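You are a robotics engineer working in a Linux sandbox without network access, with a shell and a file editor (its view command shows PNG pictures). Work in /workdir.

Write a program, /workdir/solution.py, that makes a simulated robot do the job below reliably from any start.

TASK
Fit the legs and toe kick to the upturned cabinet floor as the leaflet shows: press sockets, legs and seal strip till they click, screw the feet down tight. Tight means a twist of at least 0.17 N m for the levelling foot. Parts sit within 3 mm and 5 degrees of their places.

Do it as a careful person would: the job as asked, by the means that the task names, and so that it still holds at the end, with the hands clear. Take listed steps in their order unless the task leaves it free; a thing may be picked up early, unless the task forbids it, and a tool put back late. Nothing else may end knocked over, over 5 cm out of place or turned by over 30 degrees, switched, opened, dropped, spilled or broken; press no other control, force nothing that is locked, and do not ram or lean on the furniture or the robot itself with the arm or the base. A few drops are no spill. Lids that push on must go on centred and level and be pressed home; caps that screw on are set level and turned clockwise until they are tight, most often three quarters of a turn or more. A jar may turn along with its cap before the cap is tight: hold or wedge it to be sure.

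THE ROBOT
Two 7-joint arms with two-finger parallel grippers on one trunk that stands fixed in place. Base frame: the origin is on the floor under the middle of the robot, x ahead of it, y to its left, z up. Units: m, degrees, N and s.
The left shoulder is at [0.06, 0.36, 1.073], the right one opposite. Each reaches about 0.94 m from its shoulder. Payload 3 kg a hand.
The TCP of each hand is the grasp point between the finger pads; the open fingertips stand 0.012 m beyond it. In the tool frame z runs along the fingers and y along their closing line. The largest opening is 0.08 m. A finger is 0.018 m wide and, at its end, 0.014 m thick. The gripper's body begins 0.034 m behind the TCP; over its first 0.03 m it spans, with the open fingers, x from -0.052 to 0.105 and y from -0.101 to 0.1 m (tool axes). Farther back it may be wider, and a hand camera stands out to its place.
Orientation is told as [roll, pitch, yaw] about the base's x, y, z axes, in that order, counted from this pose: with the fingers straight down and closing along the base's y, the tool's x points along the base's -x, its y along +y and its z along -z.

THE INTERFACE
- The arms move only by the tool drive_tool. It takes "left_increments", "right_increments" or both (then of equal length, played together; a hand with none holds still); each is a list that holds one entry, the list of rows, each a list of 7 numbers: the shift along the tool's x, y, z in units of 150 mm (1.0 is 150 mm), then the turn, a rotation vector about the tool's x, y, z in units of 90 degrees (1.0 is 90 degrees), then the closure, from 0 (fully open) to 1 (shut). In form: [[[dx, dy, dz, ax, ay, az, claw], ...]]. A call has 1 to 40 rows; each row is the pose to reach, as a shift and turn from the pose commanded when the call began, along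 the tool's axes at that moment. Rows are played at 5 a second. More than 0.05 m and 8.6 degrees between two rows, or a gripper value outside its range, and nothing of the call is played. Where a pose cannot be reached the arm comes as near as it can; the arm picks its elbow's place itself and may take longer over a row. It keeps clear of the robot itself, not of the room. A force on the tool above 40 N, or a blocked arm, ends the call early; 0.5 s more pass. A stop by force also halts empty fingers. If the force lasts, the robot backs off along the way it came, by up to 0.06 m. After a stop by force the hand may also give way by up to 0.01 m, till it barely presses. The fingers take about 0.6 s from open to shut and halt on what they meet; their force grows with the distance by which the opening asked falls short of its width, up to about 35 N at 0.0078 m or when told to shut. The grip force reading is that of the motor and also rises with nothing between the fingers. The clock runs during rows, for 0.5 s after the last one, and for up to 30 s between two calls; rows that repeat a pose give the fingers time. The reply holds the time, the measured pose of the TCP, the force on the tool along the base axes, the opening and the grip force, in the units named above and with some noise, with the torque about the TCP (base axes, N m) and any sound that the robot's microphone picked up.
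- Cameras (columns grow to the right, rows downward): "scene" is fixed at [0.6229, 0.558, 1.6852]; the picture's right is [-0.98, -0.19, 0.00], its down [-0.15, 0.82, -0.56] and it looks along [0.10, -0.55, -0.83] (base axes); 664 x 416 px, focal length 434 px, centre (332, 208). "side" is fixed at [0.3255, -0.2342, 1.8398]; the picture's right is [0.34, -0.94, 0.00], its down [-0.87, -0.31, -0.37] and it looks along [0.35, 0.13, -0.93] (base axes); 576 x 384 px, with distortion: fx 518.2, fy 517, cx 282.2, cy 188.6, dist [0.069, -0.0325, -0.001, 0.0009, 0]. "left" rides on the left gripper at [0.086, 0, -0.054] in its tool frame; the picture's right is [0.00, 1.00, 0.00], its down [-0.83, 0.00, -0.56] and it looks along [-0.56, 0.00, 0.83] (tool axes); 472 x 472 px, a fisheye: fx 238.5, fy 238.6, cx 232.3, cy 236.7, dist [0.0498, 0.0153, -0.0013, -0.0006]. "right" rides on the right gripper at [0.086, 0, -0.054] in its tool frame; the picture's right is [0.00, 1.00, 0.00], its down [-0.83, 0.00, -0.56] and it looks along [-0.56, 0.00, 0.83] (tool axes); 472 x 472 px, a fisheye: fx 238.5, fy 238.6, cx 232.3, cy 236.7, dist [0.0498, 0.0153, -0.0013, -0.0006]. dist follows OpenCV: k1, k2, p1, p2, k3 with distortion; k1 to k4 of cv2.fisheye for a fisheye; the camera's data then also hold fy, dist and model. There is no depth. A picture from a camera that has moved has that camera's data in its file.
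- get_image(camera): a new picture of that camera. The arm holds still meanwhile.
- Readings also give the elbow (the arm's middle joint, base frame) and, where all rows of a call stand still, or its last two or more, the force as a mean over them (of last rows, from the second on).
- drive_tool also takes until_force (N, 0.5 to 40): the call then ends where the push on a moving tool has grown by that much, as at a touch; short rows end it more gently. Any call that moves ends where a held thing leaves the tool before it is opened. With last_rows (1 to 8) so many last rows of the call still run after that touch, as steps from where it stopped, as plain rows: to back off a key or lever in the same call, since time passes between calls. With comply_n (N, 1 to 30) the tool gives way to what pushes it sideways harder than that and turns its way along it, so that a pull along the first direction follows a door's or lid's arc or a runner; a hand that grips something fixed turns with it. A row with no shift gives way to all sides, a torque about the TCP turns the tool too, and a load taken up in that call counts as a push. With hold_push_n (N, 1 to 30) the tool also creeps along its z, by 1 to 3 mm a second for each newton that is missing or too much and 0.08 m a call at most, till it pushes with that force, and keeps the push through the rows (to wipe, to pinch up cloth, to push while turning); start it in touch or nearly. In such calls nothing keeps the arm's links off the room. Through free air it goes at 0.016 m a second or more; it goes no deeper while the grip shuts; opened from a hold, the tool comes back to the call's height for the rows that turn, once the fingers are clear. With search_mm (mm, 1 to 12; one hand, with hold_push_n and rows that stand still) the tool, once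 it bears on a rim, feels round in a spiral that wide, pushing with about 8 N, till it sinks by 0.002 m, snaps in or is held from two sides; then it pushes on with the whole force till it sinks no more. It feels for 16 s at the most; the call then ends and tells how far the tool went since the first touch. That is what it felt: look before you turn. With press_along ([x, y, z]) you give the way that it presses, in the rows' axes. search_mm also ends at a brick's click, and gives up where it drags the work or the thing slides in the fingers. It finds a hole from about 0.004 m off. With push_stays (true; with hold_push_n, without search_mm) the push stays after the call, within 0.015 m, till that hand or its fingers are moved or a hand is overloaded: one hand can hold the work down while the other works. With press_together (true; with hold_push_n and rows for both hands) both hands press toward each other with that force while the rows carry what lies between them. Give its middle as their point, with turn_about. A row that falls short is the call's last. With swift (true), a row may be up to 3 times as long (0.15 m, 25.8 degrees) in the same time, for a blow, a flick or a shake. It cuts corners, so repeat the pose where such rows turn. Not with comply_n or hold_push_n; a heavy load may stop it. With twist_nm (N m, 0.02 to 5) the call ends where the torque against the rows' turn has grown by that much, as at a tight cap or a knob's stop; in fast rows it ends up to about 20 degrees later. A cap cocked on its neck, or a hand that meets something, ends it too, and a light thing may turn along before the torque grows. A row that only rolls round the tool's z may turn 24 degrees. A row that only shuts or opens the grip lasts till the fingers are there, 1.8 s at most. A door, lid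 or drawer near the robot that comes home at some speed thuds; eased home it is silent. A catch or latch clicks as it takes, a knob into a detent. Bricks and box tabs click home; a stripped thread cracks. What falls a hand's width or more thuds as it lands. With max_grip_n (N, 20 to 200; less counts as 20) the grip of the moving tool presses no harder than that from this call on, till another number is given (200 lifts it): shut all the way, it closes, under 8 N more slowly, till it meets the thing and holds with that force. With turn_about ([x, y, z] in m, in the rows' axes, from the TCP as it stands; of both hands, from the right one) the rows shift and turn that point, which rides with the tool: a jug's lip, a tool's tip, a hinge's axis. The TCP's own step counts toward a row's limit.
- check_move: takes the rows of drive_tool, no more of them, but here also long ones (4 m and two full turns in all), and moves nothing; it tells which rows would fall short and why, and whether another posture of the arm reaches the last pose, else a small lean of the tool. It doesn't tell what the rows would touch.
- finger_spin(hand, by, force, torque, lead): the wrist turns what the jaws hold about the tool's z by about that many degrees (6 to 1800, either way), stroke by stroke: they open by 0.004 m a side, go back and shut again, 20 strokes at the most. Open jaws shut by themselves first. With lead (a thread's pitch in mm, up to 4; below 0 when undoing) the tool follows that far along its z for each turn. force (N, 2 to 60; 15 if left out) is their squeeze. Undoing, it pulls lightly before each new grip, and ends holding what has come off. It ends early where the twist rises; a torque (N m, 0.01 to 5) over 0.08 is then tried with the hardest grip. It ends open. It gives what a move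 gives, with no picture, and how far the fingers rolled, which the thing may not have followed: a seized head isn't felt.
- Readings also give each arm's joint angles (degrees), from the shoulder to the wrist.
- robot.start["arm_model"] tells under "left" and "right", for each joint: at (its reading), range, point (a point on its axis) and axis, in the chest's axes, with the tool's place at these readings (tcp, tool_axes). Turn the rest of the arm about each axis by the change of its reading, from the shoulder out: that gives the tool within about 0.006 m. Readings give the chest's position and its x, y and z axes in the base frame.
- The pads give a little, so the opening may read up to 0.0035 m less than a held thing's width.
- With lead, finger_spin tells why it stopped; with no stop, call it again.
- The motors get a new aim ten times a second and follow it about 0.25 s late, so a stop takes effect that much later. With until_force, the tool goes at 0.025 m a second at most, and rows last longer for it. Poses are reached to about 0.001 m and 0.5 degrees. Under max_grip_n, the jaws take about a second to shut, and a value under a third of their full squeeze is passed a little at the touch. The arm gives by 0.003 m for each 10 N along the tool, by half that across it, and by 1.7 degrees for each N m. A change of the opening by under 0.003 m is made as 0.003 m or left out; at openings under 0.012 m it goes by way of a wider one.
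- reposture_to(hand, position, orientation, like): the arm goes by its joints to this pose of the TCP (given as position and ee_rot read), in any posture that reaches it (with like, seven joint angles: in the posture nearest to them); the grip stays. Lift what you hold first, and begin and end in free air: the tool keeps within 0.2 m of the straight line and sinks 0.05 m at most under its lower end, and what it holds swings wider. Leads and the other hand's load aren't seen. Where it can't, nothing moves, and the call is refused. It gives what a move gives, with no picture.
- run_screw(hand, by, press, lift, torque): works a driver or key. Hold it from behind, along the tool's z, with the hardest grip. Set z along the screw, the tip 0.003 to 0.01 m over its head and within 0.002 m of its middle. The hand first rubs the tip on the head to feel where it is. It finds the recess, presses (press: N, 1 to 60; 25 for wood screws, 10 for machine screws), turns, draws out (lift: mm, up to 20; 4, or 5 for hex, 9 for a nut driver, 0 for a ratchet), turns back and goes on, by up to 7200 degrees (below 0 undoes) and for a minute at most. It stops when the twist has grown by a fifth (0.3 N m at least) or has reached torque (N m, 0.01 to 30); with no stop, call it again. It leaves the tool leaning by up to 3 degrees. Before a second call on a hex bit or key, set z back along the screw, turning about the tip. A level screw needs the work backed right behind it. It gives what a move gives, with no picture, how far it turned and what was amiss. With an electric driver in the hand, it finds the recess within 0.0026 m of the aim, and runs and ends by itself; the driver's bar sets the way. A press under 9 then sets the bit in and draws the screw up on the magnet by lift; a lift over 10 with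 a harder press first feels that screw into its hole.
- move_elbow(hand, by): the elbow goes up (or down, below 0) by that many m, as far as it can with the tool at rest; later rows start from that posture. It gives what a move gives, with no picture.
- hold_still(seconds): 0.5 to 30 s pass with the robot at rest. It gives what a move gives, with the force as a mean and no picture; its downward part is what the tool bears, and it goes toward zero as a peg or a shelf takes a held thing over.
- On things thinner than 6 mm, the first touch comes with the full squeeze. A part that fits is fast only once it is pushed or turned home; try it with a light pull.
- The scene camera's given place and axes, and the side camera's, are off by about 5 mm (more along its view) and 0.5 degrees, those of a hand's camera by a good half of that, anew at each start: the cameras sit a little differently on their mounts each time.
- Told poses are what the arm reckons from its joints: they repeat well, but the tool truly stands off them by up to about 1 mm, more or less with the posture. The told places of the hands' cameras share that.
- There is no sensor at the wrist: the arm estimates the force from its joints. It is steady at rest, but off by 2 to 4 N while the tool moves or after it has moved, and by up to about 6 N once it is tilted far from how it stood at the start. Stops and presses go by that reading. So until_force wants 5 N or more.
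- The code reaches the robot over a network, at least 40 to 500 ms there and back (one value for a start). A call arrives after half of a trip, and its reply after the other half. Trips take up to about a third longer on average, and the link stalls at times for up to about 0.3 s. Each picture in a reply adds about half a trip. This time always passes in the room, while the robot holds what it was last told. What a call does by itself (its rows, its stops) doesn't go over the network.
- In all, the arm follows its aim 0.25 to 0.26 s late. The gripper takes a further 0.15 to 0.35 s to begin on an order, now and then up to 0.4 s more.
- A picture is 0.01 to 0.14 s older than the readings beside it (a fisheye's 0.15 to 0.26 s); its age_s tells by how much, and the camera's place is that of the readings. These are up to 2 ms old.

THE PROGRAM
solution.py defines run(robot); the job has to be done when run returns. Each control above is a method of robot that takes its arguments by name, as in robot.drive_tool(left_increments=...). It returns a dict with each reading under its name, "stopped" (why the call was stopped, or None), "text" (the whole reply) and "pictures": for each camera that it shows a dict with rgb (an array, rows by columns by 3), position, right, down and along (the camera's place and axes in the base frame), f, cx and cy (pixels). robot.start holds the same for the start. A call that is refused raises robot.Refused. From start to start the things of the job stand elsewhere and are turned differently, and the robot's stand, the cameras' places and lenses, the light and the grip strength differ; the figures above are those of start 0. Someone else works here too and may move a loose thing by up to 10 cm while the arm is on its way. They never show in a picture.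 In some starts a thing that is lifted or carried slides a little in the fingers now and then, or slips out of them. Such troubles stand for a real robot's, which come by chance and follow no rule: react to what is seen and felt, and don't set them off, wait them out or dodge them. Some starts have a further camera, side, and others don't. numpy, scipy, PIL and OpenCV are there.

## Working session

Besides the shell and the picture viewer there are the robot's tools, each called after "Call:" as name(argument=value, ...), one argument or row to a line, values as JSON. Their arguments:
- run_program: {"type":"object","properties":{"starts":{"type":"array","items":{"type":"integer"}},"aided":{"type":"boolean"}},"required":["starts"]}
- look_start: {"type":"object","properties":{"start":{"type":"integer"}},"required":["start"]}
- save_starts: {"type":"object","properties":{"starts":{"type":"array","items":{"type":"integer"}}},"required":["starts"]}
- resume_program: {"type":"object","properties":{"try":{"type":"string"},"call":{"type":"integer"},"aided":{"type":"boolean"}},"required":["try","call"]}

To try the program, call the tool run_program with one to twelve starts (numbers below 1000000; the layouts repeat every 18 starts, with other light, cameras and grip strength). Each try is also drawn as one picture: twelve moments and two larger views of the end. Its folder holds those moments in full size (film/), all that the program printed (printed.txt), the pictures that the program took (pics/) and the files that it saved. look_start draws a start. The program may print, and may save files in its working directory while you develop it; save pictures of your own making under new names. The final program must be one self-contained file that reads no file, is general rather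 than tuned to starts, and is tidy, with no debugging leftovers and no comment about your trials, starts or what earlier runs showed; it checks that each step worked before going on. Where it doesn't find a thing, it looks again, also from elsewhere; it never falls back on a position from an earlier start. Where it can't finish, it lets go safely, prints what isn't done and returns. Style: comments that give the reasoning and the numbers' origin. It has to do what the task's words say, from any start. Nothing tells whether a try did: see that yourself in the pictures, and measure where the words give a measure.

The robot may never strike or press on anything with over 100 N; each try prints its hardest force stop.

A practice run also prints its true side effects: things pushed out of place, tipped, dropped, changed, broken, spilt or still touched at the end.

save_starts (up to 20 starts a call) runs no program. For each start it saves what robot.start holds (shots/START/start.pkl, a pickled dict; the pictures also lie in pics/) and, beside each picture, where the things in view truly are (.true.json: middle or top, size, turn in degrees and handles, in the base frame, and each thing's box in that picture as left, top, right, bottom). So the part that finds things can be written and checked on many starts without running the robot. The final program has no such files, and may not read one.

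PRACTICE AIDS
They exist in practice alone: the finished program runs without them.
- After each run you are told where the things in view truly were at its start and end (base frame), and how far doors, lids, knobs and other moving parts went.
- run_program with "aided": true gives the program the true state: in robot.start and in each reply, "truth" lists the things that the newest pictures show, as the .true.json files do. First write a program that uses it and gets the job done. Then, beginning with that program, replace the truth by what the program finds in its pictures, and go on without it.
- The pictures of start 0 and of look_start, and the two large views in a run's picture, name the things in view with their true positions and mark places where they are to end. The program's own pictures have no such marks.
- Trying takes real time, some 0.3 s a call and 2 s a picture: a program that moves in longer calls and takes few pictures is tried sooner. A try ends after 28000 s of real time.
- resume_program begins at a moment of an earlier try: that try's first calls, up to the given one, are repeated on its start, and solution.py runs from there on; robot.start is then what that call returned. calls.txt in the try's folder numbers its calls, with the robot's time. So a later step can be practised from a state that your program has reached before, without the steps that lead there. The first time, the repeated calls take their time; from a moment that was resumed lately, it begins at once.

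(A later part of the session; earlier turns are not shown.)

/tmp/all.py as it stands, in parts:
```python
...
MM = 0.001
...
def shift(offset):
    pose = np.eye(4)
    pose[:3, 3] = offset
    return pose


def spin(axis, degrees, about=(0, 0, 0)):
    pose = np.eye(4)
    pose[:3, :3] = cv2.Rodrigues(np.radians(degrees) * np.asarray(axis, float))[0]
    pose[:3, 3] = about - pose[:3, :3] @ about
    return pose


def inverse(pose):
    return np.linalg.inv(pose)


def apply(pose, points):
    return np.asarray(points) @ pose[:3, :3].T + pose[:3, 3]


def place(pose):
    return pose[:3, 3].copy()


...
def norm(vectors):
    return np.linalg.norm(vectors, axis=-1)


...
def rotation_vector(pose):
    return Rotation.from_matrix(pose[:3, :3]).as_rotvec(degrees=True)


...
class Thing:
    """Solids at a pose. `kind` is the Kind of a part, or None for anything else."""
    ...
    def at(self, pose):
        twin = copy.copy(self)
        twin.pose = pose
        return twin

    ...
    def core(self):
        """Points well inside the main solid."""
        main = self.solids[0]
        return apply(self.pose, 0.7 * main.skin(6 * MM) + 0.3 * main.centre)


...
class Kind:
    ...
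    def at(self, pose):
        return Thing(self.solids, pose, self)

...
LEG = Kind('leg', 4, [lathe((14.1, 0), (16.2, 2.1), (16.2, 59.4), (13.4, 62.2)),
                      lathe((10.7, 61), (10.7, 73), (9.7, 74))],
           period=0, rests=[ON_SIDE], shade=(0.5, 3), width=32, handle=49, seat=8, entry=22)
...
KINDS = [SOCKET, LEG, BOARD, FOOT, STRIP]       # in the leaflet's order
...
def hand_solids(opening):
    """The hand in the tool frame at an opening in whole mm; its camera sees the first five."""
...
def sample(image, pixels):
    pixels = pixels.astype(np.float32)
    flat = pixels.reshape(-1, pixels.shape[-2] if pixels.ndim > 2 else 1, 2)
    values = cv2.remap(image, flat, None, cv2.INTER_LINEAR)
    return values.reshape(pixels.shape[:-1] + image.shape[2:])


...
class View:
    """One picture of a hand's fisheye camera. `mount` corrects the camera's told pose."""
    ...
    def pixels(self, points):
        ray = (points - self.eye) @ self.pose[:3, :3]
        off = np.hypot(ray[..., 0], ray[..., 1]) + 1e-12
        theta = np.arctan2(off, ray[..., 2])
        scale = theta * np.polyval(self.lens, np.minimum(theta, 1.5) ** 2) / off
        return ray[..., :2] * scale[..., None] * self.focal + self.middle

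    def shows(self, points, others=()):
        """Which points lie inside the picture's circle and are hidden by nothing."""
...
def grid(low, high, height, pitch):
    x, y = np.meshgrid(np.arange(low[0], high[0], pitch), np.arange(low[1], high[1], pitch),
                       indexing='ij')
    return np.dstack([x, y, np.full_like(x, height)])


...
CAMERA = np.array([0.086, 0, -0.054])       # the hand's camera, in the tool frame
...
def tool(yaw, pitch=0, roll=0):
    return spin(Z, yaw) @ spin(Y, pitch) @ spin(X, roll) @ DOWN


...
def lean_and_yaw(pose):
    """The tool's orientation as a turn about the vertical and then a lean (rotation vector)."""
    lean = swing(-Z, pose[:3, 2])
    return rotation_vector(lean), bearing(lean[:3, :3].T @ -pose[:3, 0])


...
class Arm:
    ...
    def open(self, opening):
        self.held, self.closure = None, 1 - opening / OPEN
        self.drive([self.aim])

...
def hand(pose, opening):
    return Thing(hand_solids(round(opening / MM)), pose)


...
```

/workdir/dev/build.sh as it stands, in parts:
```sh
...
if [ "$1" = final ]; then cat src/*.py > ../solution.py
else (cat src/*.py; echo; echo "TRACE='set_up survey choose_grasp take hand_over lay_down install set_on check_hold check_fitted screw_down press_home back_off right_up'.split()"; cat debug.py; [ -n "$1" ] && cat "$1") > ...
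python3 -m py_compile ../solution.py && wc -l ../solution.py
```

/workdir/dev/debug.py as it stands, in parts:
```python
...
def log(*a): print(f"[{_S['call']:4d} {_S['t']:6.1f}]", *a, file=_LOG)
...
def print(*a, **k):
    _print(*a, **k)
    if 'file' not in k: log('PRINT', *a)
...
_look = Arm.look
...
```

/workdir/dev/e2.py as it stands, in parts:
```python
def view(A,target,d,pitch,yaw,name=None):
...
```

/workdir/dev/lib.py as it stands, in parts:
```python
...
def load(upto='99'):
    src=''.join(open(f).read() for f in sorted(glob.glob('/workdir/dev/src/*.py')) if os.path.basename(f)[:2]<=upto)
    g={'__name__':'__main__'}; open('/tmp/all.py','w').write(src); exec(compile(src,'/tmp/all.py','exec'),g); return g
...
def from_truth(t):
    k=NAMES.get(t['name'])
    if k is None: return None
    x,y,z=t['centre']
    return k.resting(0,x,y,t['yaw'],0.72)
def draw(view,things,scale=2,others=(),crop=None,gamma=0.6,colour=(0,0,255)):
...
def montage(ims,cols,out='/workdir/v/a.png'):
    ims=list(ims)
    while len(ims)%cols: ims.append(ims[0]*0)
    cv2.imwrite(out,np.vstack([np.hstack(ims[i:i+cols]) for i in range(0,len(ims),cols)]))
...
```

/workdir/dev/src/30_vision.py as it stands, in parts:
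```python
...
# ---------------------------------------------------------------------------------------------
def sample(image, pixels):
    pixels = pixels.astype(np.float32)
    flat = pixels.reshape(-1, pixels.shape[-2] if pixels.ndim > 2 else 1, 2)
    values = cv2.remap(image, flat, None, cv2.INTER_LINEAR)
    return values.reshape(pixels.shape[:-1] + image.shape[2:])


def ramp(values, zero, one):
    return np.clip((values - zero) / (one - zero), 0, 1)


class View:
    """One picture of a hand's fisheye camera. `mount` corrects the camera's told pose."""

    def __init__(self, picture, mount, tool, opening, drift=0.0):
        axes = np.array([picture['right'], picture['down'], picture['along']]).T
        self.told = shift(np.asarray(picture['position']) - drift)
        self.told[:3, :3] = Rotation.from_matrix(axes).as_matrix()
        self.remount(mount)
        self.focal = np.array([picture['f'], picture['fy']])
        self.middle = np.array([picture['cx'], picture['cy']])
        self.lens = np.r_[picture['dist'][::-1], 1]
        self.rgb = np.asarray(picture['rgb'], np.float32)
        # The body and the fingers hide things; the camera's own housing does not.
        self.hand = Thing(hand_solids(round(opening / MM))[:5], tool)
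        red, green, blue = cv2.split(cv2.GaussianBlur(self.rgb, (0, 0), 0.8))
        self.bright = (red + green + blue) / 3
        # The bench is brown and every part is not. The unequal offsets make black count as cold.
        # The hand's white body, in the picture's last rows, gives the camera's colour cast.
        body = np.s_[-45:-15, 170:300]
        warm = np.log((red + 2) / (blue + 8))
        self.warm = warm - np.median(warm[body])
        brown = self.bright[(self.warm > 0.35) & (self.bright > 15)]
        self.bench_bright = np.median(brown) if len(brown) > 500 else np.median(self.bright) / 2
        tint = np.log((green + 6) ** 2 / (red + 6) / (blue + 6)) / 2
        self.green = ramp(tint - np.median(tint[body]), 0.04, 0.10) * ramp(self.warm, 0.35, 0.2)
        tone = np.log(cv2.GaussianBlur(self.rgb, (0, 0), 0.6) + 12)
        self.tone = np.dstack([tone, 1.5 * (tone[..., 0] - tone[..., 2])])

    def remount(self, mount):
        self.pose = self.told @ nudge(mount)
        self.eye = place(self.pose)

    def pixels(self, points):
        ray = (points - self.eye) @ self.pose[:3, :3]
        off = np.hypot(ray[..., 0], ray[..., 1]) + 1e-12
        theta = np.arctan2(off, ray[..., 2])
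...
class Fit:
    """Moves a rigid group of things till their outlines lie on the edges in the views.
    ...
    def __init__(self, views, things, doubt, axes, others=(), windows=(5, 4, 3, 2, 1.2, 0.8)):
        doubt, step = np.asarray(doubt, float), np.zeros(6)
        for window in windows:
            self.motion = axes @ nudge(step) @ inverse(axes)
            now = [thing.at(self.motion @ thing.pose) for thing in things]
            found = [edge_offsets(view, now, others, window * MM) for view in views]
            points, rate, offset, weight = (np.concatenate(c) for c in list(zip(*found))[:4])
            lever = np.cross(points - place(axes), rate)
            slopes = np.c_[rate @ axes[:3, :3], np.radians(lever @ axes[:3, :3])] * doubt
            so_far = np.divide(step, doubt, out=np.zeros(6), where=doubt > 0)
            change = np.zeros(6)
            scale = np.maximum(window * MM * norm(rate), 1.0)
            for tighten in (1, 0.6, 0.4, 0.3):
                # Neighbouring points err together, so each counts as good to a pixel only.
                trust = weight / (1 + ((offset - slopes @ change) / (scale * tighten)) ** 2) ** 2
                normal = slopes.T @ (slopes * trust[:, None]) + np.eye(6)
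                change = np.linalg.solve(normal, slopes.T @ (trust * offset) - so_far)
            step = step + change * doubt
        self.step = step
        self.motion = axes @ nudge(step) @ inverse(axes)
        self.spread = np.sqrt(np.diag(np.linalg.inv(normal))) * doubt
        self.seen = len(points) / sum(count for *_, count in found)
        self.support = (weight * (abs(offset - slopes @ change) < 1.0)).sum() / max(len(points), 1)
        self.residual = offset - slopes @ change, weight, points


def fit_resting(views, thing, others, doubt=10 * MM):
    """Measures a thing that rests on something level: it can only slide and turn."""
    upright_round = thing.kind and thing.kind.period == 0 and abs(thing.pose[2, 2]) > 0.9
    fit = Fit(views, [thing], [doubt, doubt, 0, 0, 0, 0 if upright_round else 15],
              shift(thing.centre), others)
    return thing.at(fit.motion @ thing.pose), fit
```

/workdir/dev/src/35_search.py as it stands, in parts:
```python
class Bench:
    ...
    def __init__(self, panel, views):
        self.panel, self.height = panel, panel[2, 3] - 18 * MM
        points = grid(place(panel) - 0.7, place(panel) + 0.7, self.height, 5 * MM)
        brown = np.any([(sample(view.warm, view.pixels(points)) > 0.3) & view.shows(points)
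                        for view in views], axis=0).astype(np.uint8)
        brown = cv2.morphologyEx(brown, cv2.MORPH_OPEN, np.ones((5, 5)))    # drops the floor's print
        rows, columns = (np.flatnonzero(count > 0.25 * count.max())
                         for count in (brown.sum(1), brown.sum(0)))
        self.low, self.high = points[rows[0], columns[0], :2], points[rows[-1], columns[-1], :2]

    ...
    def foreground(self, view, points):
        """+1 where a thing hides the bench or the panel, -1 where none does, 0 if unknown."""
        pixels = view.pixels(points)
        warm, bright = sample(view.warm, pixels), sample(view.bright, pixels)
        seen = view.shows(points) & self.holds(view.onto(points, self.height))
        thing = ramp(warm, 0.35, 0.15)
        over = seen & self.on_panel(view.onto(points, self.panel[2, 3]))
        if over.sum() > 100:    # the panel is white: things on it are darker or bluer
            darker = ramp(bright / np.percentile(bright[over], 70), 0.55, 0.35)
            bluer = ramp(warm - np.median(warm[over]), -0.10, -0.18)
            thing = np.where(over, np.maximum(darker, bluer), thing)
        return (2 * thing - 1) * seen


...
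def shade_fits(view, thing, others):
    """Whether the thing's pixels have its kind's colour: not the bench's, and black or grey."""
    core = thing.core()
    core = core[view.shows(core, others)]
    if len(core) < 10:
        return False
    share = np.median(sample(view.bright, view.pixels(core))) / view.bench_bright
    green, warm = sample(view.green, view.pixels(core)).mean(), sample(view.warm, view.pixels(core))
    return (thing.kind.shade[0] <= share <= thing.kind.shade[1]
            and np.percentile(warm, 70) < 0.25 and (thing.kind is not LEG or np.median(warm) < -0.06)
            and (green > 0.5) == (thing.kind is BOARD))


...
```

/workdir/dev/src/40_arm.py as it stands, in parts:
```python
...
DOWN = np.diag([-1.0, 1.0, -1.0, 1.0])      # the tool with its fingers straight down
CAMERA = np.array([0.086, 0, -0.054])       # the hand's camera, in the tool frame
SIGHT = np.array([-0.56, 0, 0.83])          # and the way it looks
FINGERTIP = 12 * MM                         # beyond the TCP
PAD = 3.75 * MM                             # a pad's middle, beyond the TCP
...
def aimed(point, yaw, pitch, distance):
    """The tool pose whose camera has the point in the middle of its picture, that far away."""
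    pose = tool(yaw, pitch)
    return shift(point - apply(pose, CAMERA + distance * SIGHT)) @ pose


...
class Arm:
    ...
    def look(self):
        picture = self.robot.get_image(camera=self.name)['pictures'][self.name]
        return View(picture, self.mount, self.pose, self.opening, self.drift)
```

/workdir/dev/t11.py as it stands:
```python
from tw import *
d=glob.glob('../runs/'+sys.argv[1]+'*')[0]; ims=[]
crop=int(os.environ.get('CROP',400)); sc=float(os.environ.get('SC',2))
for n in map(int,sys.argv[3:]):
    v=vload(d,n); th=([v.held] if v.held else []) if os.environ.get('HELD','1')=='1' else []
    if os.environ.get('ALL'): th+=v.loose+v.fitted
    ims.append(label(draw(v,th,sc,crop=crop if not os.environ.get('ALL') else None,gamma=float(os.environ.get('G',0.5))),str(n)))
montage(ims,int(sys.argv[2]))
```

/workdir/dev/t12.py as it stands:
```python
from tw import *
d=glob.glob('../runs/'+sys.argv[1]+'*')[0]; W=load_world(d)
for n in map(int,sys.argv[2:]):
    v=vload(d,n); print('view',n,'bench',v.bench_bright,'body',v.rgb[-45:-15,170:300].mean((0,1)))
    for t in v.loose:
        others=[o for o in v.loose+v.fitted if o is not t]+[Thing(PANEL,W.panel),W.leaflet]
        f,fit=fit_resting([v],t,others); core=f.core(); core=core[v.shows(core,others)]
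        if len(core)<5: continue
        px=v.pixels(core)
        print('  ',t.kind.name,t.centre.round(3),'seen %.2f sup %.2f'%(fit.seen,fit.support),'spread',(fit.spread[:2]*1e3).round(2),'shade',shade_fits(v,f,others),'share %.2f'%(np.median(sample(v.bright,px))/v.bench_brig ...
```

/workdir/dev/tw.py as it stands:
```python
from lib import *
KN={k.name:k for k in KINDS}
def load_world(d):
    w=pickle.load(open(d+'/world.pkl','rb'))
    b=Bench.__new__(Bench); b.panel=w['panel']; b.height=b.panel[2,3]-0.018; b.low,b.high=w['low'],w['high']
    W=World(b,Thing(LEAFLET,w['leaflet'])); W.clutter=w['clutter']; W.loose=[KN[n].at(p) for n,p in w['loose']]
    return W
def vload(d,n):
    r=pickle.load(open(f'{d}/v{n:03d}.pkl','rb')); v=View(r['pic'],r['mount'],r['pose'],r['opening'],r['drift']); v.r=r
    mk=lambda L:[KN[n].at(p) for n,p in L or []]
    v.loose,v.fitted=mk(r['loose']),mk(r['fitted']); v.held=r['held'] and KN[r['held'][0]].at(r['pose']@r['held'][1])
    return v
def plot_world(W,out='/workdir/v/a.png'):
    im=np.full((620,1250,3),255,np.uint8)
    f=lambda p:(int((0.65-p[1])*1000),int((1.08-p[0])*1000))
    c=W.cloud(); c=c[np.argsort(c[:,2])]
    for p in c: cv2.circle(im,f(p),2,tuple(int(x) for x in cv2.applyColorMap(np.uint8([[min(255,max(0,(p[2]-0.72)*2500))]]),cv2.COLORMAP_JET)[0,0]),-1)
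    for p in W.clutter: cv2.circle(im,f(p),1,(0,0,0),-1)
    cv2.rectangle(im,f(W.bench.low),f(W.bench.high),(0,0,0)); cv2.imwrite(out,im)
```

```bash
cd /workdir/dev; cat > t13.py <<'EOF'
from lib import *
import json
def uv(rgb):
    r,g,b=np.median(rgb.reshape(-1,3),0); return np.array([np.log((r+2)/(b+2)),np.log((g+2)**2/(r+2)/(b+2))/2,(r+g+b)/3])
for st in sorted(map(int,os.listdir('../shots'))):
    S=pickle.load(open(f'../shots/{st}/start.pkl','rb'))
    for name in ('left','right'):
        T=shift(S[name+'_position'])@tool(*S[name+'_ee_rot'][::-1]); v=View(S['pictures'][name],np.zeros(6),T,0.08)
        tr=json.load(open(f'../shots/{st}/pics/000_{name}.true.json')); tr=tr if isinstance(tr,list) else tr['things']
        if st==0 and name=='left': print(tr[0])
        things=[x for x in (from_truth(dict(name=t['name'],centre=t.get('centre',t.get('middle')),yaw=t.get('yaw',t.get('turn',0)))) for t in tr) if x]
        dx=np.array([0.05,-0.05,0])*(st%18==5)
        P=grid([0.6,-0.17],[0.78,0.0],0.738,0.004).reshape(-1,3)+dx; P=P[v.shows(P,things)]
        out=f'{st:2d} {name[0]} '
        pan=uv(sample(v.rgb,v.pixels(P))) if len(P)>50 else np.full(3,np.nan)
        B=grid([0.53,-0.53],[0.95,0.4],0.72,0.006).reshape(-1,3)+dx; B=B[abs(B[:,1]-dx[1]+0.085)>0.18]; B=B[v.shows(B,things)]
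        ben=uv(sample(v.rgb,v.pixels(B)))
        out+='body %5.2f %5.2f %3.0f | pan %5.2f %5.2f %3.0f | bench %5.2f %5.2f %3.0f | rel:'%(*uv(v.rgb[-45:-15,170:300]),*pan,*ben)
        out+=' pan %5.2f %5.2f'%tuple((pan-ben)[:2])
        for k in KINDS:
            c=[t.core() for t in things if t.kind is k]; c=np.concatenate(c) if c else np.zeros((0,3))
            c=c[v.shows(c,[t for t in things if t.kind is not k])] if len(c) else c
            if len(c)>30: x=uv(sample(v.rgb,v.pixels(c))); out+=' %s %5.2f %5.2f %4.2f'%(k.name[:4],*(x-ben)[:2],x[2]/ben[2])
        print(out)
EOF
python3 t13.py
```

```text
{'name': 'toe kick board', 'centre': [0.692, -0.389, 0.76], 'size': [0.268, 0.066, 0.08], 'yaw': 180.0, 'tilt': 0, 'foot_top_z': [0.72, 0.8], 'box': [8, 195, 77, 309]}
 0 l body -0.20  0.04 221 | pan -0.21  0.12  67 | bench  0.56  0.25  25 | rel: pan -0.77 -0.13 sock -1.00 -0.20 0.13 leg -1.09 -0.15 1.75 toe  -1.10  0.27 0.80 foot -0.70 -0.19 0.08 seal -1.07 -0.01 0.35
 0 r body -0.01  0.01 254 | pan -0.11  0.09 150 | bench  0.55  0.18  50 | rel: pan -0.66 -0.09 sock -1.07 -0.09 0.48 leg -0.88 -0.10 2.41 toe  -0.74  0.11 1.26 foot -1.00 -0.05 0.17 seal -0.81 -0.05 0.83
 1 l body -0.11  0.03 237 | pan -0.09  0.08 113 | bench  0.62  0.18  42 | rel: pan -0.71 -0.10 sock -1.01 -0.07 0.13 leg -0.96 -0.12 1.35 toe  -0.85  0.13 1.22 foot -1.02 -0.08 0.13 seal -0.94  0.02 0.68
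 1 r body -0.10  0.01 221 | pan -0.08  0.06 114 | bench  0.63  0.15  41 | rel: pan -0.71 -0.09 sock -0.90 -0.10 0.17 leg -0.88 -0.12 1.69 toe  -0.83  0.12 1.44 foot -1.01 -0.10 0.16 seal -0.90 -0.07 0.97
 2 l body -0.10  0.04 233 | pan -0.20  0.09 128 | bench  0.41  0.18  51 | rel: pan -0.61 -0.09 sock -1.15 -0.04 0.14 leg -0.89 -0.10 1.58 toe  -0.89  0.21 0.61 foot -0.93 -0.09 0.13
 2 r body -0.10  0.03 245 | pan -0.18  0.09 146 | bench  0.45  0.17  53 | rel: pan -0.64 -0.08 sock -1.08 -0.09 0.56 leg -0.88 -0.09 1.79 toe  -0.80  0.17 0.80 foot -1.10 -0.06 0.15 seal -0.87 -0.05 0.73
 3 l body -0.13  0.02 231 | pan -0.11  0.05 183 | bench  0.43  0.15  74 | rel: pan -0.55 -0.10 sock -1.12 -0.06 0.12 leg -0.85 -0.08 1.32 foot -1.00 -0.00 0.16
 3 r body -0.14  0.03 229 | pan -0.18  0.08 134 | bench  0.52  0.19  31 | rel: pan -0.69 -0.11 sock -1.04 -0.14 0.20 leg -0.91 -0.10 1.65 toe  -0.82  0.10 2.03 foot -1.08 -0.13 0.22 seal -0.87 -0.05 0.96
 4 l body -0.12  0.04 244 | pan -0.13  0.07 181 | bench  0.46  0.18  62 | rel: pan -0.60 -0.11 sock -1.04 -0.03 0.16 leg -0.89 -0.09 1.37 toe  -0.80  0.20 0.55 foot -1.05 -0.07 0.15
 4 r body  0.00  0.00 255 | pan -0.15  0.09 164 | bench  0.52  0.20  42 | rel: pan -0.68 -0.11 sock -1.12 -0.10 0.44 leg -0.95 -0.12 1.67 toe  -0.78  0.09 1.60 foot -0.92 -0.17 0.16 seal -0.84 -0.07 0.96
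 5 l body -0.02  0.01 253 | pan -0.18  0.06 119 | bench  0.48  0.15  42 | rel: pan -0.66 -0.09 sock -1.13 -0.12 0.19 leg -0.89 -0.12 1.57 toe  -0.85  0.17 1.04 foot -1.05 -0.09 0.17
 5 r body -0.12  0.01 206 | pan -0.15  0.06 135 | bench  0.49  0.14  49 | rel: pan -0.64 -0.08 sock -1.07 -0.12 0.14 leg -0.91 -0.09 1.44 toe  -0.75  0.12 1.33 foot -1.07 -0.08 0.17 seal -0.84 -0.06 1.05
 6 l body -0.12  0.03 243 | pan -0.09  0.09 141 | bench  0.54  0.21  53 | rel: pan -0.63 -0.11 sock -0.81 -0.10 0.08 leg -0.87 -0.10 1.31 toe  -0.76  0.14 1.09 foot -1.02 -0.04 0.22 seal -0.52 -0.11 0.72
 6 r body  0.00  0.03 175 | pan  0.03  0.08 144 | bench  0.70  0.19  50 | rel: pan -0.67 -0.11 sock -0.75 -0.13 0.06 leg -0.87 -0.10 1.10 toe  -0.74  0.08 1.59 foot -1.03 -0.02 0.29 seal -0.80 -0.09 1.52
 7 l body -0.11  0.05 246 | pan -0.18  0.07  99 | bench  0.51  0.17  36 | rel: pan -0.69 -0.10 sock -1.11 -0.12 0.16 leg -0.99 -0.11 2.03 foot -0.83 -0.19 0.13
 7 r body -0.21  0.03 184 | pan -0.18  0.06 149 | bench  0.45  0.16  48 | rel: pan -0.63 -0.10 sock -1.11 -0.09 0.48 toe  -0.76  0.09 1.70 foot -1.08 -0.07 0.28 seal -0.80 -0.03 0.56
 8 l body -0.18  0.03 208 | pan -0.17  0.06 188 | bench  0.38  0.16  62 | rel: pan -0.55 -0.10 sock -1.14 -0.08 0.12 leg -0.87 -0.09 1.51 foot -1.06  0.00 0.19
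 8 r body -0.14  0.02 232 | pan -0.22  0.07 135 | bench  0.46  0.18  36 | rel: pan -0.67 -0.10 sock -1.05 -0.14 0.16 leg -0.98 -0.11 1.68 toe  -0.80  0.16 0.92 foot -1.10 -0.08 0.17 seal -0.86 -0.07 0.96
 9 l body -0.14  0.04 234 | pan -0.13  0.08 178 | bench  0.46  0.18  63 | rel: pan -0.59 -0.10 sock -1.03 -0.04 0.15 leg -0.90 -0.09 1.43 toe  -0.78  0.19 0.65 foot -0.87  0.01 0.22
 9 r body -0.10  0.03 220 | pan -0.14  0.09 137 | bench  0.51  0.20  32 | rel: pan -0.65 -0.12 sock -1.06 -0.04 0.35 leg -0.91 -0.13 2.16 toe  -0.72  0.13 1.14 foot -1.12 -0.12 0.23 seal -0.88 -0.04 0.87
10 l body -0.18  0.03 212 | pan -0.19  0.08  72 | bench  0.69  0.24  20 | rel: pan -0.87 -0.17 sock -0.94 -0.25 0.11 leg -1.17 -0.18 1.73 toe  -1.07  0.12 1.43 foot -0.92 -0.16 0.12
10 r body -0.18  0.02 193 | pan -0.16  0.06 159 | bench  0.50  0.16  46 | rel: pan -0.66 -0.10 leg -0.60 -0.09 2.25 toe  -0.78  0.09 1.92 foot -1.14 -0.07 0.32 seal -0.82 -0.07 1.22
11 l body -0.14  0.03 237 | pan -0.15  0.06 186 | bench  0.37  0.13  72 | rel: pan -0.53 -0.08 sock -1.23 -0.03 0.11 leg -0.83 -0.08 1.30 toe  -0.75  0.17 0.76 foot -0.98 -0.09 0.18
11 r body -0.01  0.01 254 | pan -0.11  0.06 134 | bench  0.58  0.15  35 | rel: pan -0.69 -0.09 sock -1.13 -0.13 0.22 leg -0.96 -0.11 1.69 toe  -0.77  0.13 1.17 foot -1.01 -0.12 0.17 seal -0.93 -0.03 0.76
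12 l body  0.00  0.00 255 | pan -0.04  0.05 235 | bench  0.49  0.15  93 | rel: pan -0.53 -0.10 sock -0.95 -0.02 0.13 leg -0.82 -0.08 1.27 toe  -0.74  0.19 0.53 foot -0.82 -0.03 0.19
12 r body -0.10  0.05 204 | pan -0.17  0.12 106 | bench  0.62  0.29  20 | rel: pan -0.79 -0.17 sock -1.14 -0.17 0.31 leg -1.02 -0.18 2.04 toe  -0.90  0.13 1.27 foot -1.00 -0.21 0.20 seal -1.02 -0.08 1.23
13 l body -0.14  0.01 203 | pan -0.22  0.06  83 | bench  0.49  0.15  32 | rel: pan -0.71 -0.09 sock -1.08 -0.16 0.10 leg -1.01 -0.10 1.59 toe  -1.04  0.25 0.63 foot -0.85 -0.16 0.07
13 r body -0.21  0.03 217 | pan -0.22  0.06 180 | bench  0.42  0.15  44 | rel: pan -0.65 -0.09 sock -1.07 -0.07 0.60 leg -0.87 -0.10 2.91 toe  -0.79  0.09 2.05 foot -1.22 -0.09 0.34 seal -0.83 -0.06 1.28
14 l body -0.12  0.03 205 | pan -0.14  0.10  84 | bench  0.56  0.21  32 | rel: pan -0.70 -0.11 sock -0.85 -0.24 0.08 leg -1.00 -0.12 1.83 toe  -0.98  0.25 0.65 foot -0.82 -0.19 0.08
14 r body  0.02  0.01 248 | pan -0.02  0.07 156 | bench  0.63  0.17  58 | rel: pan -0.65 -0.10 sock -1.04 -0.08 0.34 leg -0.91 -0.11 1.87 toe  -0.74  0.09 1.36 foot -1.06 -0.09 0.21 seal -0.78 -0.06 0.76
15 l body -0.13  0.02 218 | pan -0.11  0.08 121 | bench  0.52  0.18  48 | rel: pan -0.63 -0.10 sock -1.18 -0.09 0.11 leg -0.88 -0.12 1.61 foot -0.97 -0.09 0.15
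15 r body -0.05  0.02 199 | pan -0.06  0.07 106 | bench  0.66  0.19  31 | rel: pan -0.72 -0.11 sock -1.18 -0.10 0.33 leg -1.00 -0.11 1.23 toe  -0.82  0.09 1.62 foot -0.99 -0.11 0.19 seal -0.92 -0.06 0.97
16 l body -0.17  0.02 229 | pan -0.23  0.08  71 | bench  0.52  0.19  23 | rel: pan -0.75 -0.12 sock -0.81 -0.22 0.15 leg -1.07 -0.14 1.89 toe  -1.13  0.24 0.95 foot -0.65 -0.16 0.11
16 r body -0.18  0.02 156 | pan -0.15  0.06 127 | bench  0.60  0.16  30 | rel: pan -0.75 -0.11 sock -1.30 -0.10 0.50 leg -1.04 -0.12 1.83 toe  -0.86  0.08 2.10 foot -1.14 -0.12 0.20 seal -0.93 -0.09 1.23
17 l body -0.09  0.03 246 | pan -0.08  0.05 199 | bench  0.42  0.14  93 | rel: pan -0.50 -0.09 sock -0.90 -0.04 0.10 leg -0.77 -0.07 0.98
17 r body -0.05  0.03 231 | pan -0.14  0.09 118 | bench  0.59  0.19  28 | rel: pan -0.73 -0.11 sock -1.04 -0.10 0.23 leg -0.95 -0.12 1.62 toe  -0.86  0.10 1.58 foot -1.02 -0.14 0.18 seal -0.90 -0.07 1.19
```

```bash
cd /workdir/dev; ALL=1 SC=1.5 python3 t11.py 025 3 104 105 106 107 87 88
```

```text
(no output)
```

View /workdir/v/a.png

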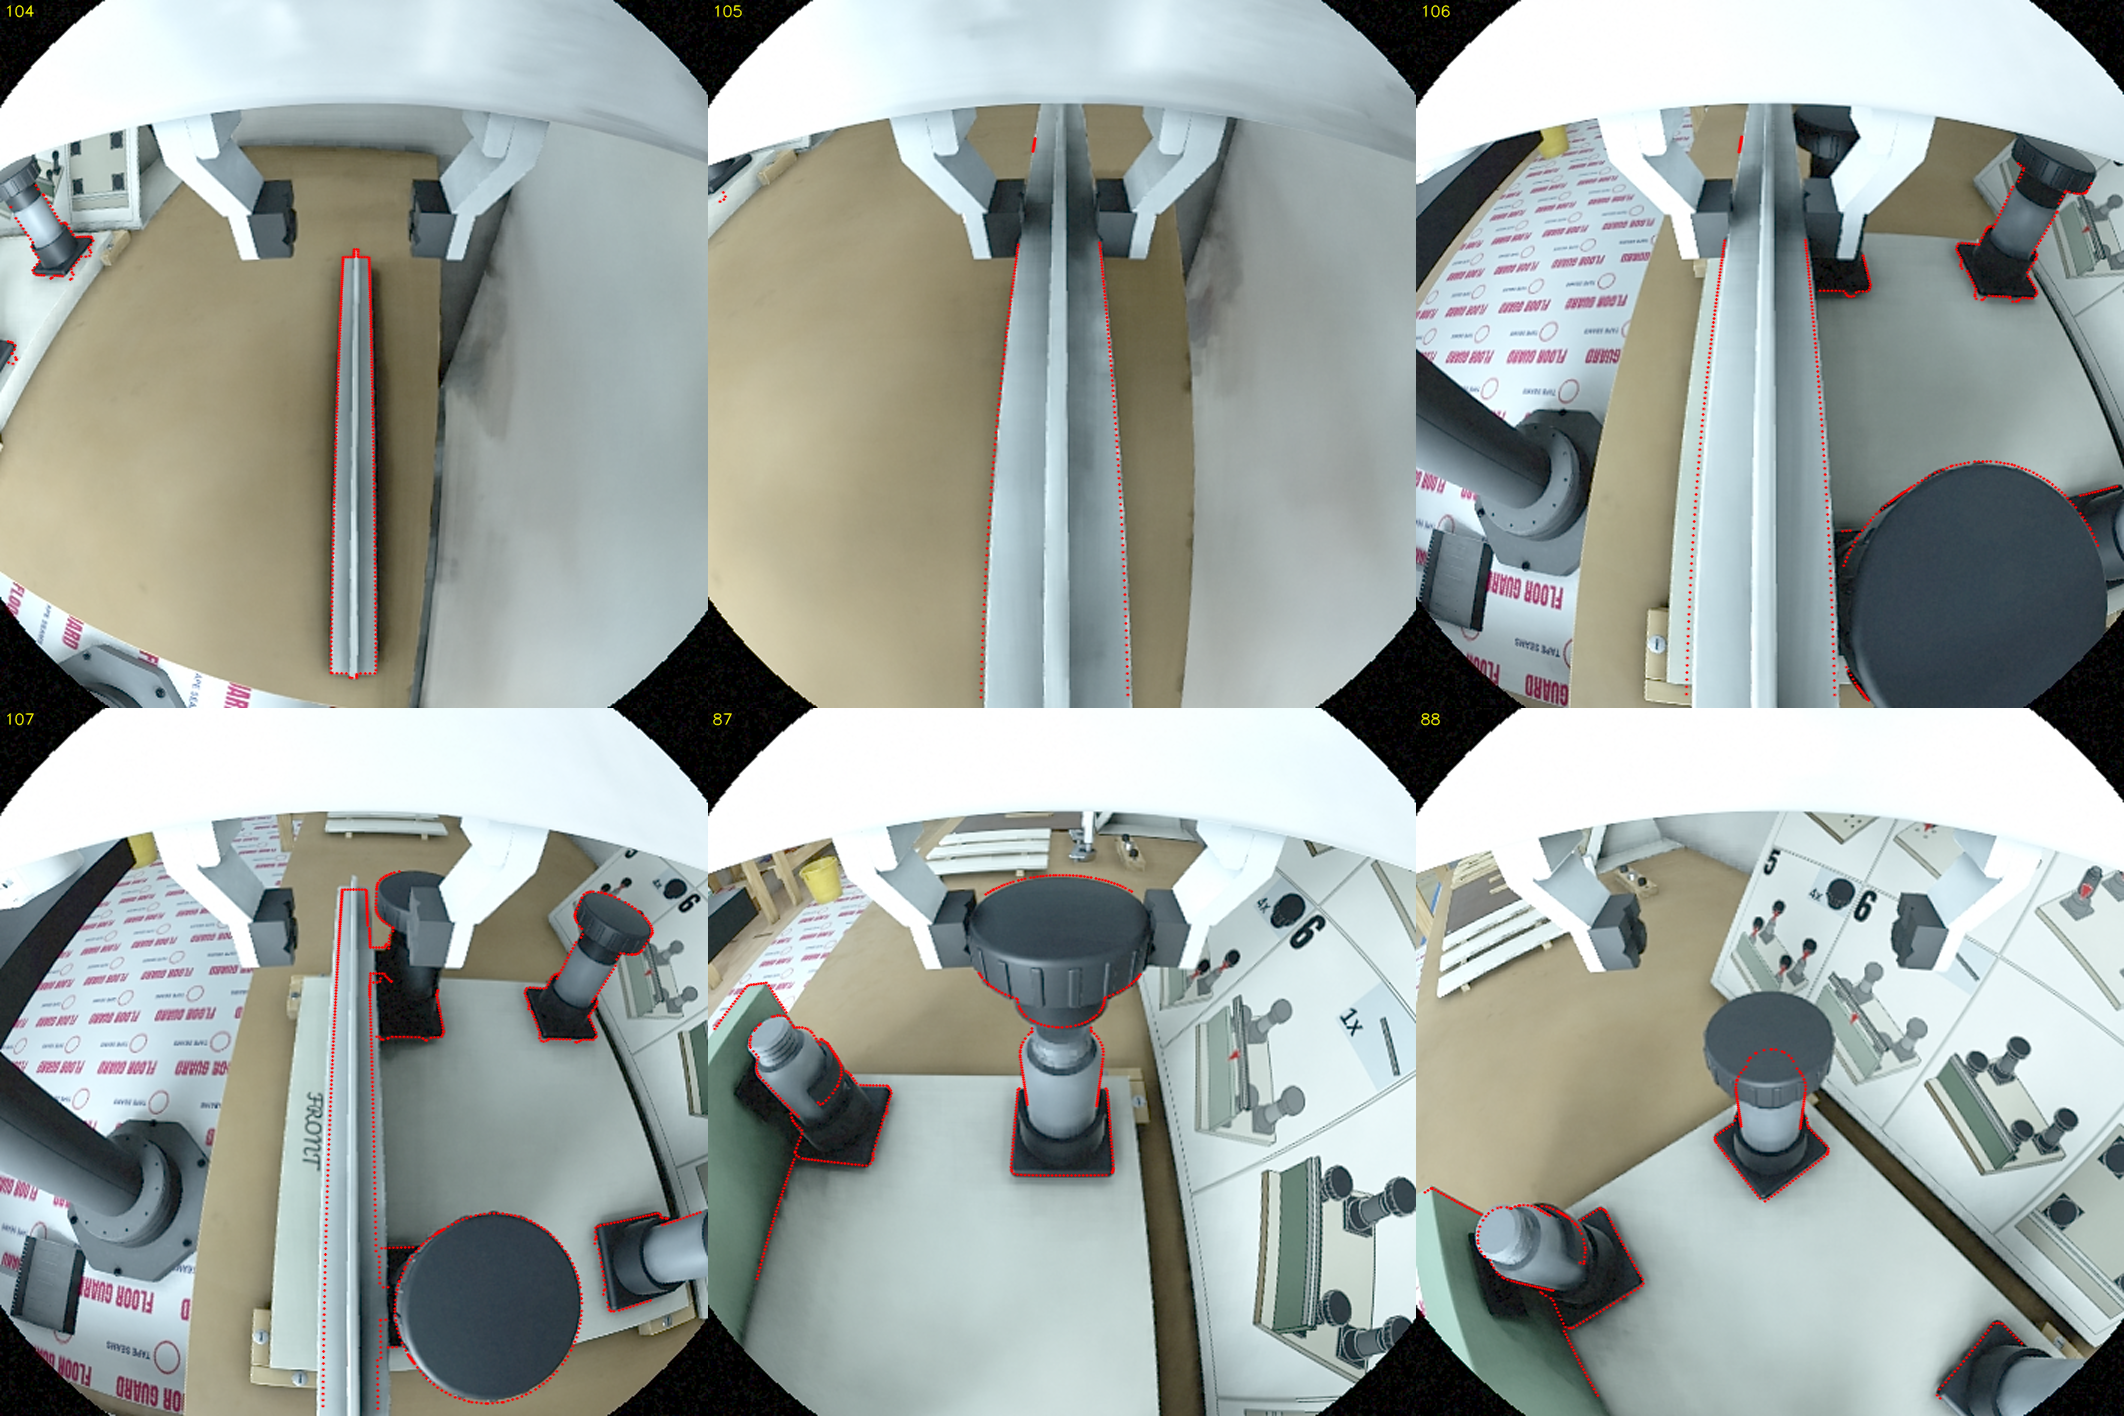

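```bash
cd /workdir/dev; cat > t14.py <<'EOF'
from tw import *
d=glob.glob('../runs/025*')[0]
R=[]
for n in range(60,108):
    v=vload(d,n); rel=inverse(v.r['pose'])@v.told
    if v.r['name']=='right': R.append(np.r_[place(rel)*1e3,rotation_vector(inverse(R0)@rel) if R else np.zeros(3)]); R0=R0 if len(R)>1 else rel
R=np.array(R); print(R.mean(0),R.std(0)); print(R[-5:]); print({k:x for k,x in v.r['pic'].items() if k!='rgb'})
EOF
python3 t14.py; grep -n "get_image" base1.py e1*.py | head -5; grep -rh "dict_keys\|'pictures'" ../runs/00[2-6]*/printed.txt | head -3 | cut -c1-600
```

```text
[ 86.01  -0.61 -54.05   0.07   0.05   0.01] [0.59 0.44 0.2  0.04 0.05 0.05]
[[ 86.41  -0.8  -54.2    0.07   0.05  -0.04]
 [ 85.31  -0.25 -54.     0.05   0.     0.01]
 [ 85.29  -0.29 -54.     0.05   0.07   0.06]
 [ 86.51  -0.97 -54.06   0.02   0.03  -0.06]
 [ 86.4   -1.   -53.85   0.03   0.06   0.02]]
{'position': array([ 0.61, -0.17,  0.94]), 'right': array([-1.,  0., -0.]), 'down': array([0.  , 0.83, 0.56]), 'along': array([ 0.  ,  0.56, -0.83]), 'f': 238.5, 'cx': 232.3, 'cy': 236.7, 'fy': 238.6, 'dist': array([ 0.05,  0.02, -0.  , -0.  ]), 'model': 'fisheye', 'age_s': 0.242}
base1.py:60:        r=s.robot.get_image(camera=s.hand)
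['stopped', 'text', 'time_s', 'left_position', 'left_ee_rot', 'left_force', 'left_wrist_torque', 'left_opening', 'left_finger_force', 'left_joint angles', 'left_elbow', 'right_position', 'right_ee_rot', 'right_force', 'right_wrist_torque', 'right_opening', 'right_finger_force', 'right_joint angles', 'right_elbow', "right joints allow a turn about the tool's z of", 'chest position', 'chest axes', 'truth', 'pictures'] []
```

```bash
cd /workdir/dev; sed -n 55,70p base1.py; cat > t14.py <<'EOF'
from tw import *
for run in ('025','024_start7','021'):
  d=glob.glob('../runs/'+run+'*')[0]
  for name in ('right','left'):
    E=[];P=[]
    for f in sorted(glob.glob(d+'/v*.pkl')):
        r=pickle.load(open(f,'rb'))
        if r['name']!=name: continue
        E.append((r['pic']['position']-r['drift']-apply(r['pose'],CAMERA))*1e3); P.append(np.r_[place(r['pose']),lean_and_yaw(r['pose'])[1]])
    E=np.array(E);print(run,name,len(E),E.mean(0),E.std(0))
    if run=='025' and name=='right': print(np.c_[E,P][::4])
EOF
python3 t14.py
```

```text
    def move(s,p,R=None,**kw): return s.go([(p,s.R if R is None else R)],**kw)
    def grip(s,opening,n=1,**kw):
        s.claw=float(1-opening/0.08)
        return s.play([[0,0,0,0,0,0,s.claw]]*n,**kw)
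    def look(s,name=None):
        r=s.robot.get_image(camera=s.hand)
        pic=r['pictures'][s.hand]
        if name: pickle.dump((pic,s.p,s.R,s.get('opening'),r.get('truth')),open(name+'.pkl','wb'))
        s.truth=r.get('truth')
        return pic
    def show(s,tag=''):
        r=s.w['last']
        print(tag,s.hand,r['time_s'],s.p,s.get('ee_rot'),'F',s.get('force'),'T',s.get('wrist_torque'),'o',s.get('opening'),s.get('finger_force'),'STOP '+r['stopped'] if r['stopped'] else '',{k:v for k,v in r.items() if not k.startswith(('left','right','chest','time','text','stopped','pictures','truth'))} or '')
    def reach(s,p,R):
        b=p-0.207*R[:,2]-s.shoulder; h=b@R[:,2]
        return np.hypot(np.linalg.norm(b-h*R[:,2])-0.088,h)
025 right 76 [ 0.83 -0.28  0.04] [0.23 0.27 0.23]
[[ 0.5  -0.29  0.1   0.51 -0.15  1.08  0.  ]
 [ 0.65 -0.04 -0.15  0.7  -0.12  0.85  9.8 ]
 [ 0.59 -0.35  0.6   0.82 -0.39  0.99  0.1 ]
 [ 1.24 -0.13  0.8   0.77 -0.18  0.78 60.5 ]
 [ 0.69 -0.12 -0.2   0.64 -0.18  0.78 60.3 ]
 [ 0.78 -0.33 -0.02  0.76 -0.45  0.99 75.01]
 [ 0.1  -0.86 -0.41  0.77  0.    0.86 44.83]
 [ 0.7  -0.48  0.12  0.77 -0.18  0.86 59.6 ]
 [ 0.94 -0.55 -0.15  0.64  0.01  0.86 74.8 ]
 [ 0.91 -0.36  0.08  0.64 -0.18  0.86 60.2 ]
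 [ 0.85  0.01  0.45  0.61 -0.09  0.85 90.8 ]
 [ 0.83 -0.38  0.08  0.61 -0.09  0.85 89.55]
 [ 0.96 -0.3   0.05  0.76 -0.45  0.99 74.99]
 [ 1.13 -0.12 -0.38  0.76 -0.45  0.99 74.92]
 [ 0.56 -0.72  0.16  0.77  0.    0.89 51.49]
 [ 0.89 -0.45 -0.15  0.77 -0.18  0.9  88.  ]
 [ 1.2  -0.1  -0.25  0.64  0.01  0.9  31.  ]
 [ 1.04 -0.45  0.15  0.65 -0.34  0.79 45.1 ]
 [ 0.72 -0.15  0.    0.67 -0.49  0.86  8.6 ]]
025 left 32 [0.11 0.49 0.35] [0.24 0.21 0.19]
024_start7 right 17 [ 1.3  -0.1  -0.03] [0.18 0.22 0.18]
024_start7 left 25 [0.17 0.73 0.5 ] [0.18 0.21 0.19]
021 right 32 [-0.15 -1.46  0.03] [0.15 0.2  0.19]
021 left 36 [ 0.45 -0.14  0.44] [0.22 0.25 0.19]
```

```bash
cd /workdir/dev; python3 - <<'EOF'
def sub(p,pairs):
    s=open(p).read()
    for a,b in pairs:
        assert s.count(a)==1,(p,a,s.count(a))
        s=s.replace(a,b)
    open(p,'w').write(s)
s=open('src/30_vision.py').read()
a=s.index('class View:'); b=s.index('    def remount(self')
s=s[:a]+'''class View:
    """One picture of a hand's fisheye camera. `mount` corrects how that sits on the tool."""

    def __init__(self, picture, mount, tool, opening):
        self.told = tool @ CAMERA
        self.remount(mount)
        self.focal = np.array([picture['f'], picture['fy']])
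        self.middle = np.array([picture['cx'], picture['cy']])
        self.lens = np.r_[picture['dist'][::-1], 1]
        self.rgb = np.asarray(picture['rgb'], np.float32)
        # The body and the fingers hide things; the camera's own housing does not.
        self.hand = Thing(hand_solids(round(opening / MM))[:5], tool)
        red, green, blue = cv2.split(cv2.GaussianBlur(self.rgb, (0, 0), 0.8))
        bright = (red + green + blue) / 3
        warm = np.log((red + 2) / (blue + 8))       # the unequal offsets make black count as cold
        tint = np.log((green + 6) ** 2 / (red + 6) / (blue + 6)) / 2
        # Colours count from the brown bench's, which takes out exposure and cast. Then white and
        # grey have a warmth of -0.45 or less, and the green toe kick alone has a tint above 0.
        brown = (red > 1.22 * blue) & (tint > 0.05) & (bright > 12)
        if brown.sum() < 300:
            brown = warm >= np.percentile(warm, 99.8)
        self.bright = bright / max(np.median(bright[brown]), 1)
        self.warm = warm - np.median(warm[brown])
        self.green = ramp(tint - np.median(tint[brown]), 0, 0.06) * ramp(self.warm, -0.12, -0.27)
        tone = np.log(cv2.GaussianBlur(self.rgb, (0, 0), 0.6) + 12)
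        self.tone = np.dstack([tone, 1.5 * (tone[..., 0] - tone[..., 2])])

'''+s[b:]
open('src/30_vision.py','w').write(s)
sub('src/30_vision.py',[
("""def sample(image, pixels):
    pixels = pixels.astype(np.float32)
    flat = pixels.reshape(-1, pixels.shape[-2] if pixels.ndim > 2 else 1, 2)
    values = cv2.remap(image, flat, None, cv2.INTER_LINEAR)
    return values.reshape(pixels.shape[:-1] + image.shape[2:])
""","""CAMERA = shift([0.086, 0, -0.054]) @ spin(Y, -34) @ spin(Z, 90)      # in the tool frame, as told


def sample(image, pixels):
    shape = pixels.shape[:-1] + image.shape[2:]
    if pixels.size == 0:
        return np.zeros(shape)
    flat = pixels.reshape(-1, pixels.shape[-2] if pixels.ndim > 2 else 1, 2)
    return cv2.remap(image, flat.astype(np.float32), None, cv2.INTER_LINEAR).reshape(shape)
"""),
("""        self.seen = len(points) / sum(count for *_, count in found)
        self.support = (weight * (abs(offset - slopes @ change) < 1.0)).sum() / max(len(points), 1)
        self.residual = offset - slopes @ change, weight, points
""","""        # The share of the outline that is in sight, and the share of that which lies on an edge
        # to within a pixel or, close up, the 0.35 mm to which the shapes are known.
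        self.seen = len(points) / sum(count for *_, count in found)
        close = abs(offset - slopes @ change) < np.maximum(0.35 * MM * norm(rate), 1.0)
        self.support = (weight * close).sum() / max(len(points), 1)
""")])
sub('src/35_search.py',[
("sample(view.warm, view.pixels(points)) > 0.3)","sample(view.warm, view.pixels(points)) > -0.17)"),
("ramp(warm, 0.35, 0.15)","ramp(warm, -0.12, -0.32)"),
("np.median(sample(view.bright, view.pixels(core))) / view.bench_bright","np.median(sample(view.bright, view.pixels(core)))"),
("np.percentile(warm, 70) < 0.25 and (thing.kind is not LEG or np.median(warm) < -0.06)","np.percentile(warm, 70) < -0.22 and (thing.kind is not LEG or np.median(warm) < -0.53)"),
])
sub('src/40_arm.py',[
("""CAMERA = np.array([0.086, 0, -0.054])       # the hand's camera, in the tool frame
SIGHT = np.array([-0.56, 0, 0.83])          # and the way it looks
""",""),
("apply(pose, CAMERA + distance * SIGHT)","apply(pose @ CAMERA, distance * Z)"),
("""        picture = self.robot.get_image(camera=self.name)['pictures'][self.name]
        return View(picture, self.mount, self.pose, self.opening, self.drift)
""","""        self.readings.update(self.robot.get_image(camera=self.name))
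        return View(self.readings['pictures'][self.name], self.mount, self.pose, self.opening)
""")])
sub('debug.py',[("""    picture = self.robot.get_image(camera=self.name)['pictures'][self.name]
    v = View(picture, self.mount, self.pose, self.opening, self.drift); v.n""","""    v = _look(self); picture = self.readings['pictures'][self.name]; v.n""")])
sub('tw.py',[("r['opening'],r['drift'])","r['opening'])")])
EOF
cat > sub.py <<'EOF'
def sub(p,*pairs):
    p='/workdir/dev/'+p; s=open(p).read()
    for a,b in pairs:
        assert s.count(a)==1,(p,a,s.count(a))
        s=s.replace(a,b)
    open(p,'w').write(s)
def between(p,start,end,new):
    p='/workdir/dev/'+p; s=open(p).read(); assert s.count(start)==1,(start,s.count(start))
    a=s.index(start); b=s.index(end,a) if end else len(s)
    open(p,'w').write(s[:a]+new+s[b:])
EOF
python3 - <<'EOF'
from tw import *
print(CAMERA)
v=vload(glob.glob('../runs/025*')[0],69); p=v.r['pic']; print(np.array([p['right'],p['down'],p['along']]).T-v.told[:3,:3], rotation_vector(inverse(v.told)@np.r_[np.c_[np.array([p['right'],p['down'],p['along']]).T,[0,0,0]],[[0,0,0,1]]]))
EOF
sed -i 's/v.bench_bright/1/g' t12.py; python3 t12.py 025 69 81 85
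```

```text
[[ 0.   -0.83 -0.56  0.09]
 [ 1.    0.    0.    0.  ]
 [ 0.   -0.56  0.83 -0.05]
 [ 0.    0.    0.    1.  ]]
[[-0. -0.  0.]
 [-0.  0.  0.]
 [ 0.  0.  0.]] [-0.24  0.09 -0.04]
view 69 bench 1 body [254.71 254.76 254.75]
   seal strip [ 0.67 -0.49  0.73] seen 0.99 sup 0.99 spread [0.41 0.15] shade True share 1.13 warm [-0.77 -0.73] green 0.03 judge 0.99
   toe kick [ 0.69 -0.4   0.76] seen 1.00 sup 0.81 spread [0.16 0.11] shade True share 2.20 warm [-0.67 -0.67] green 1.00 judge 0.81
   foot [ 0.58 -0.32  0.74] seen 1.00 sup 0.92 spread [0.28 0.25] shade True share 0.69 warm [-0.99 -0.98] green 0.00 judge 0.92
   foot [ 0.68 -0.32  0.74] seen 1.00 sup 0.90 spread [0.3  0.32] shade True share 0.39 warm [-1.14 -1.12] green 0.00 judge 0.90
   foot [ 0.77 -0.31  0.74] seen 1.00 sup 0.90 spread [0.46 0.39] shade True share 0.33 warm [-1.13 -1.11] green 0.00 judge 0.90
view 81 bench 1 body [237.36 249.91 253.47]
   foot [ 0.77 -0.31  0.74] seen 0.70 sup 0.88 spread [0.37 0.38] shade True share 0.22 warm [-1.21 -1.18] green 0.00 judge 0.88
   seal strip [ 0.67 -0.49  0.73] seen 0.24 sup 1.00 spread [0.76 0.36] shade True share 0.82 warm [-0.75 -0.73] green 0.00 judge 0.00
   foot [ 0.68 -0.32  0.74] seen 1.00 sup 0.74 spread [0.22 0.24] shade True share 0.25 warm [-1.19 -1.16] green 0.00 judge 0.74
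   foot [ 0.58 -0.32  0.74] seen 1.00 sup 0.71 spread [0.14 0.17] shade True share 0.51 warm [-1.16 -1.15] green 0.00 judge 0.71
view 85 bench 1 body [226.81 242.62 247.69]
   foot [ 0.77 -0.31  0.74] seen 0.69 sup 0.83 spread [0.38 0.37] shade True share 0.21 warm [-1.26 -1.24] green 0.00 judge 0.83
   seal strip [ 0.67 -0.49  0.73] seen 0.24 sup 1.00 spread [0.67 0.33] shade True share 0.83 warm [-0.75 -0.73] green 0.00 judge 0.00
   foot [ 0.58 -0.32  0.74] seen 1.00 sup 0.75 spread [0.13 0.16] shade True share 0.50 warm [-1.19 -1.18] green 0.00 judge 0.75
   foot [ 0.68 -0.32  0.74] seen 1.00 sup 0.88 spread [0.19 0.21] shade True share 0.24 warm [-1.25 -1.21] green 0.00 judge 0.88
```

```bash
cd /workdir/dev; sed -i 's/spin(Y, -34) @/spin(Y, -34.2) @/' src/30_vision.py; cat > t15.py <<'EOF'
from tw import *
d=glob.glob('../runs/025*')[0]; ims=[]
for n in (81,85,86,87):
    v=vload(d,n)
    if v.held:
        f=Fit([v],[v.held],[2*MM,2*MM,.3*MM,0.3,0.4,0],v.hand.pose); t=v.held.at(f.motion@v.held.pose)
    else:
        t=min((t for t in v.loose),key=lambda t:norm(t.centre-v.eye)); t,f=fit_resting([v],t,[])
    print(n,f.support); ims.append(draw(v,[t],5,crop=750,gamma=0.5))
montage(ims,2)
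EOF
python3 t15.py
```

```text
81 0.75490195
85 0.8039216
86 0.8219978
87 0.8011039
```

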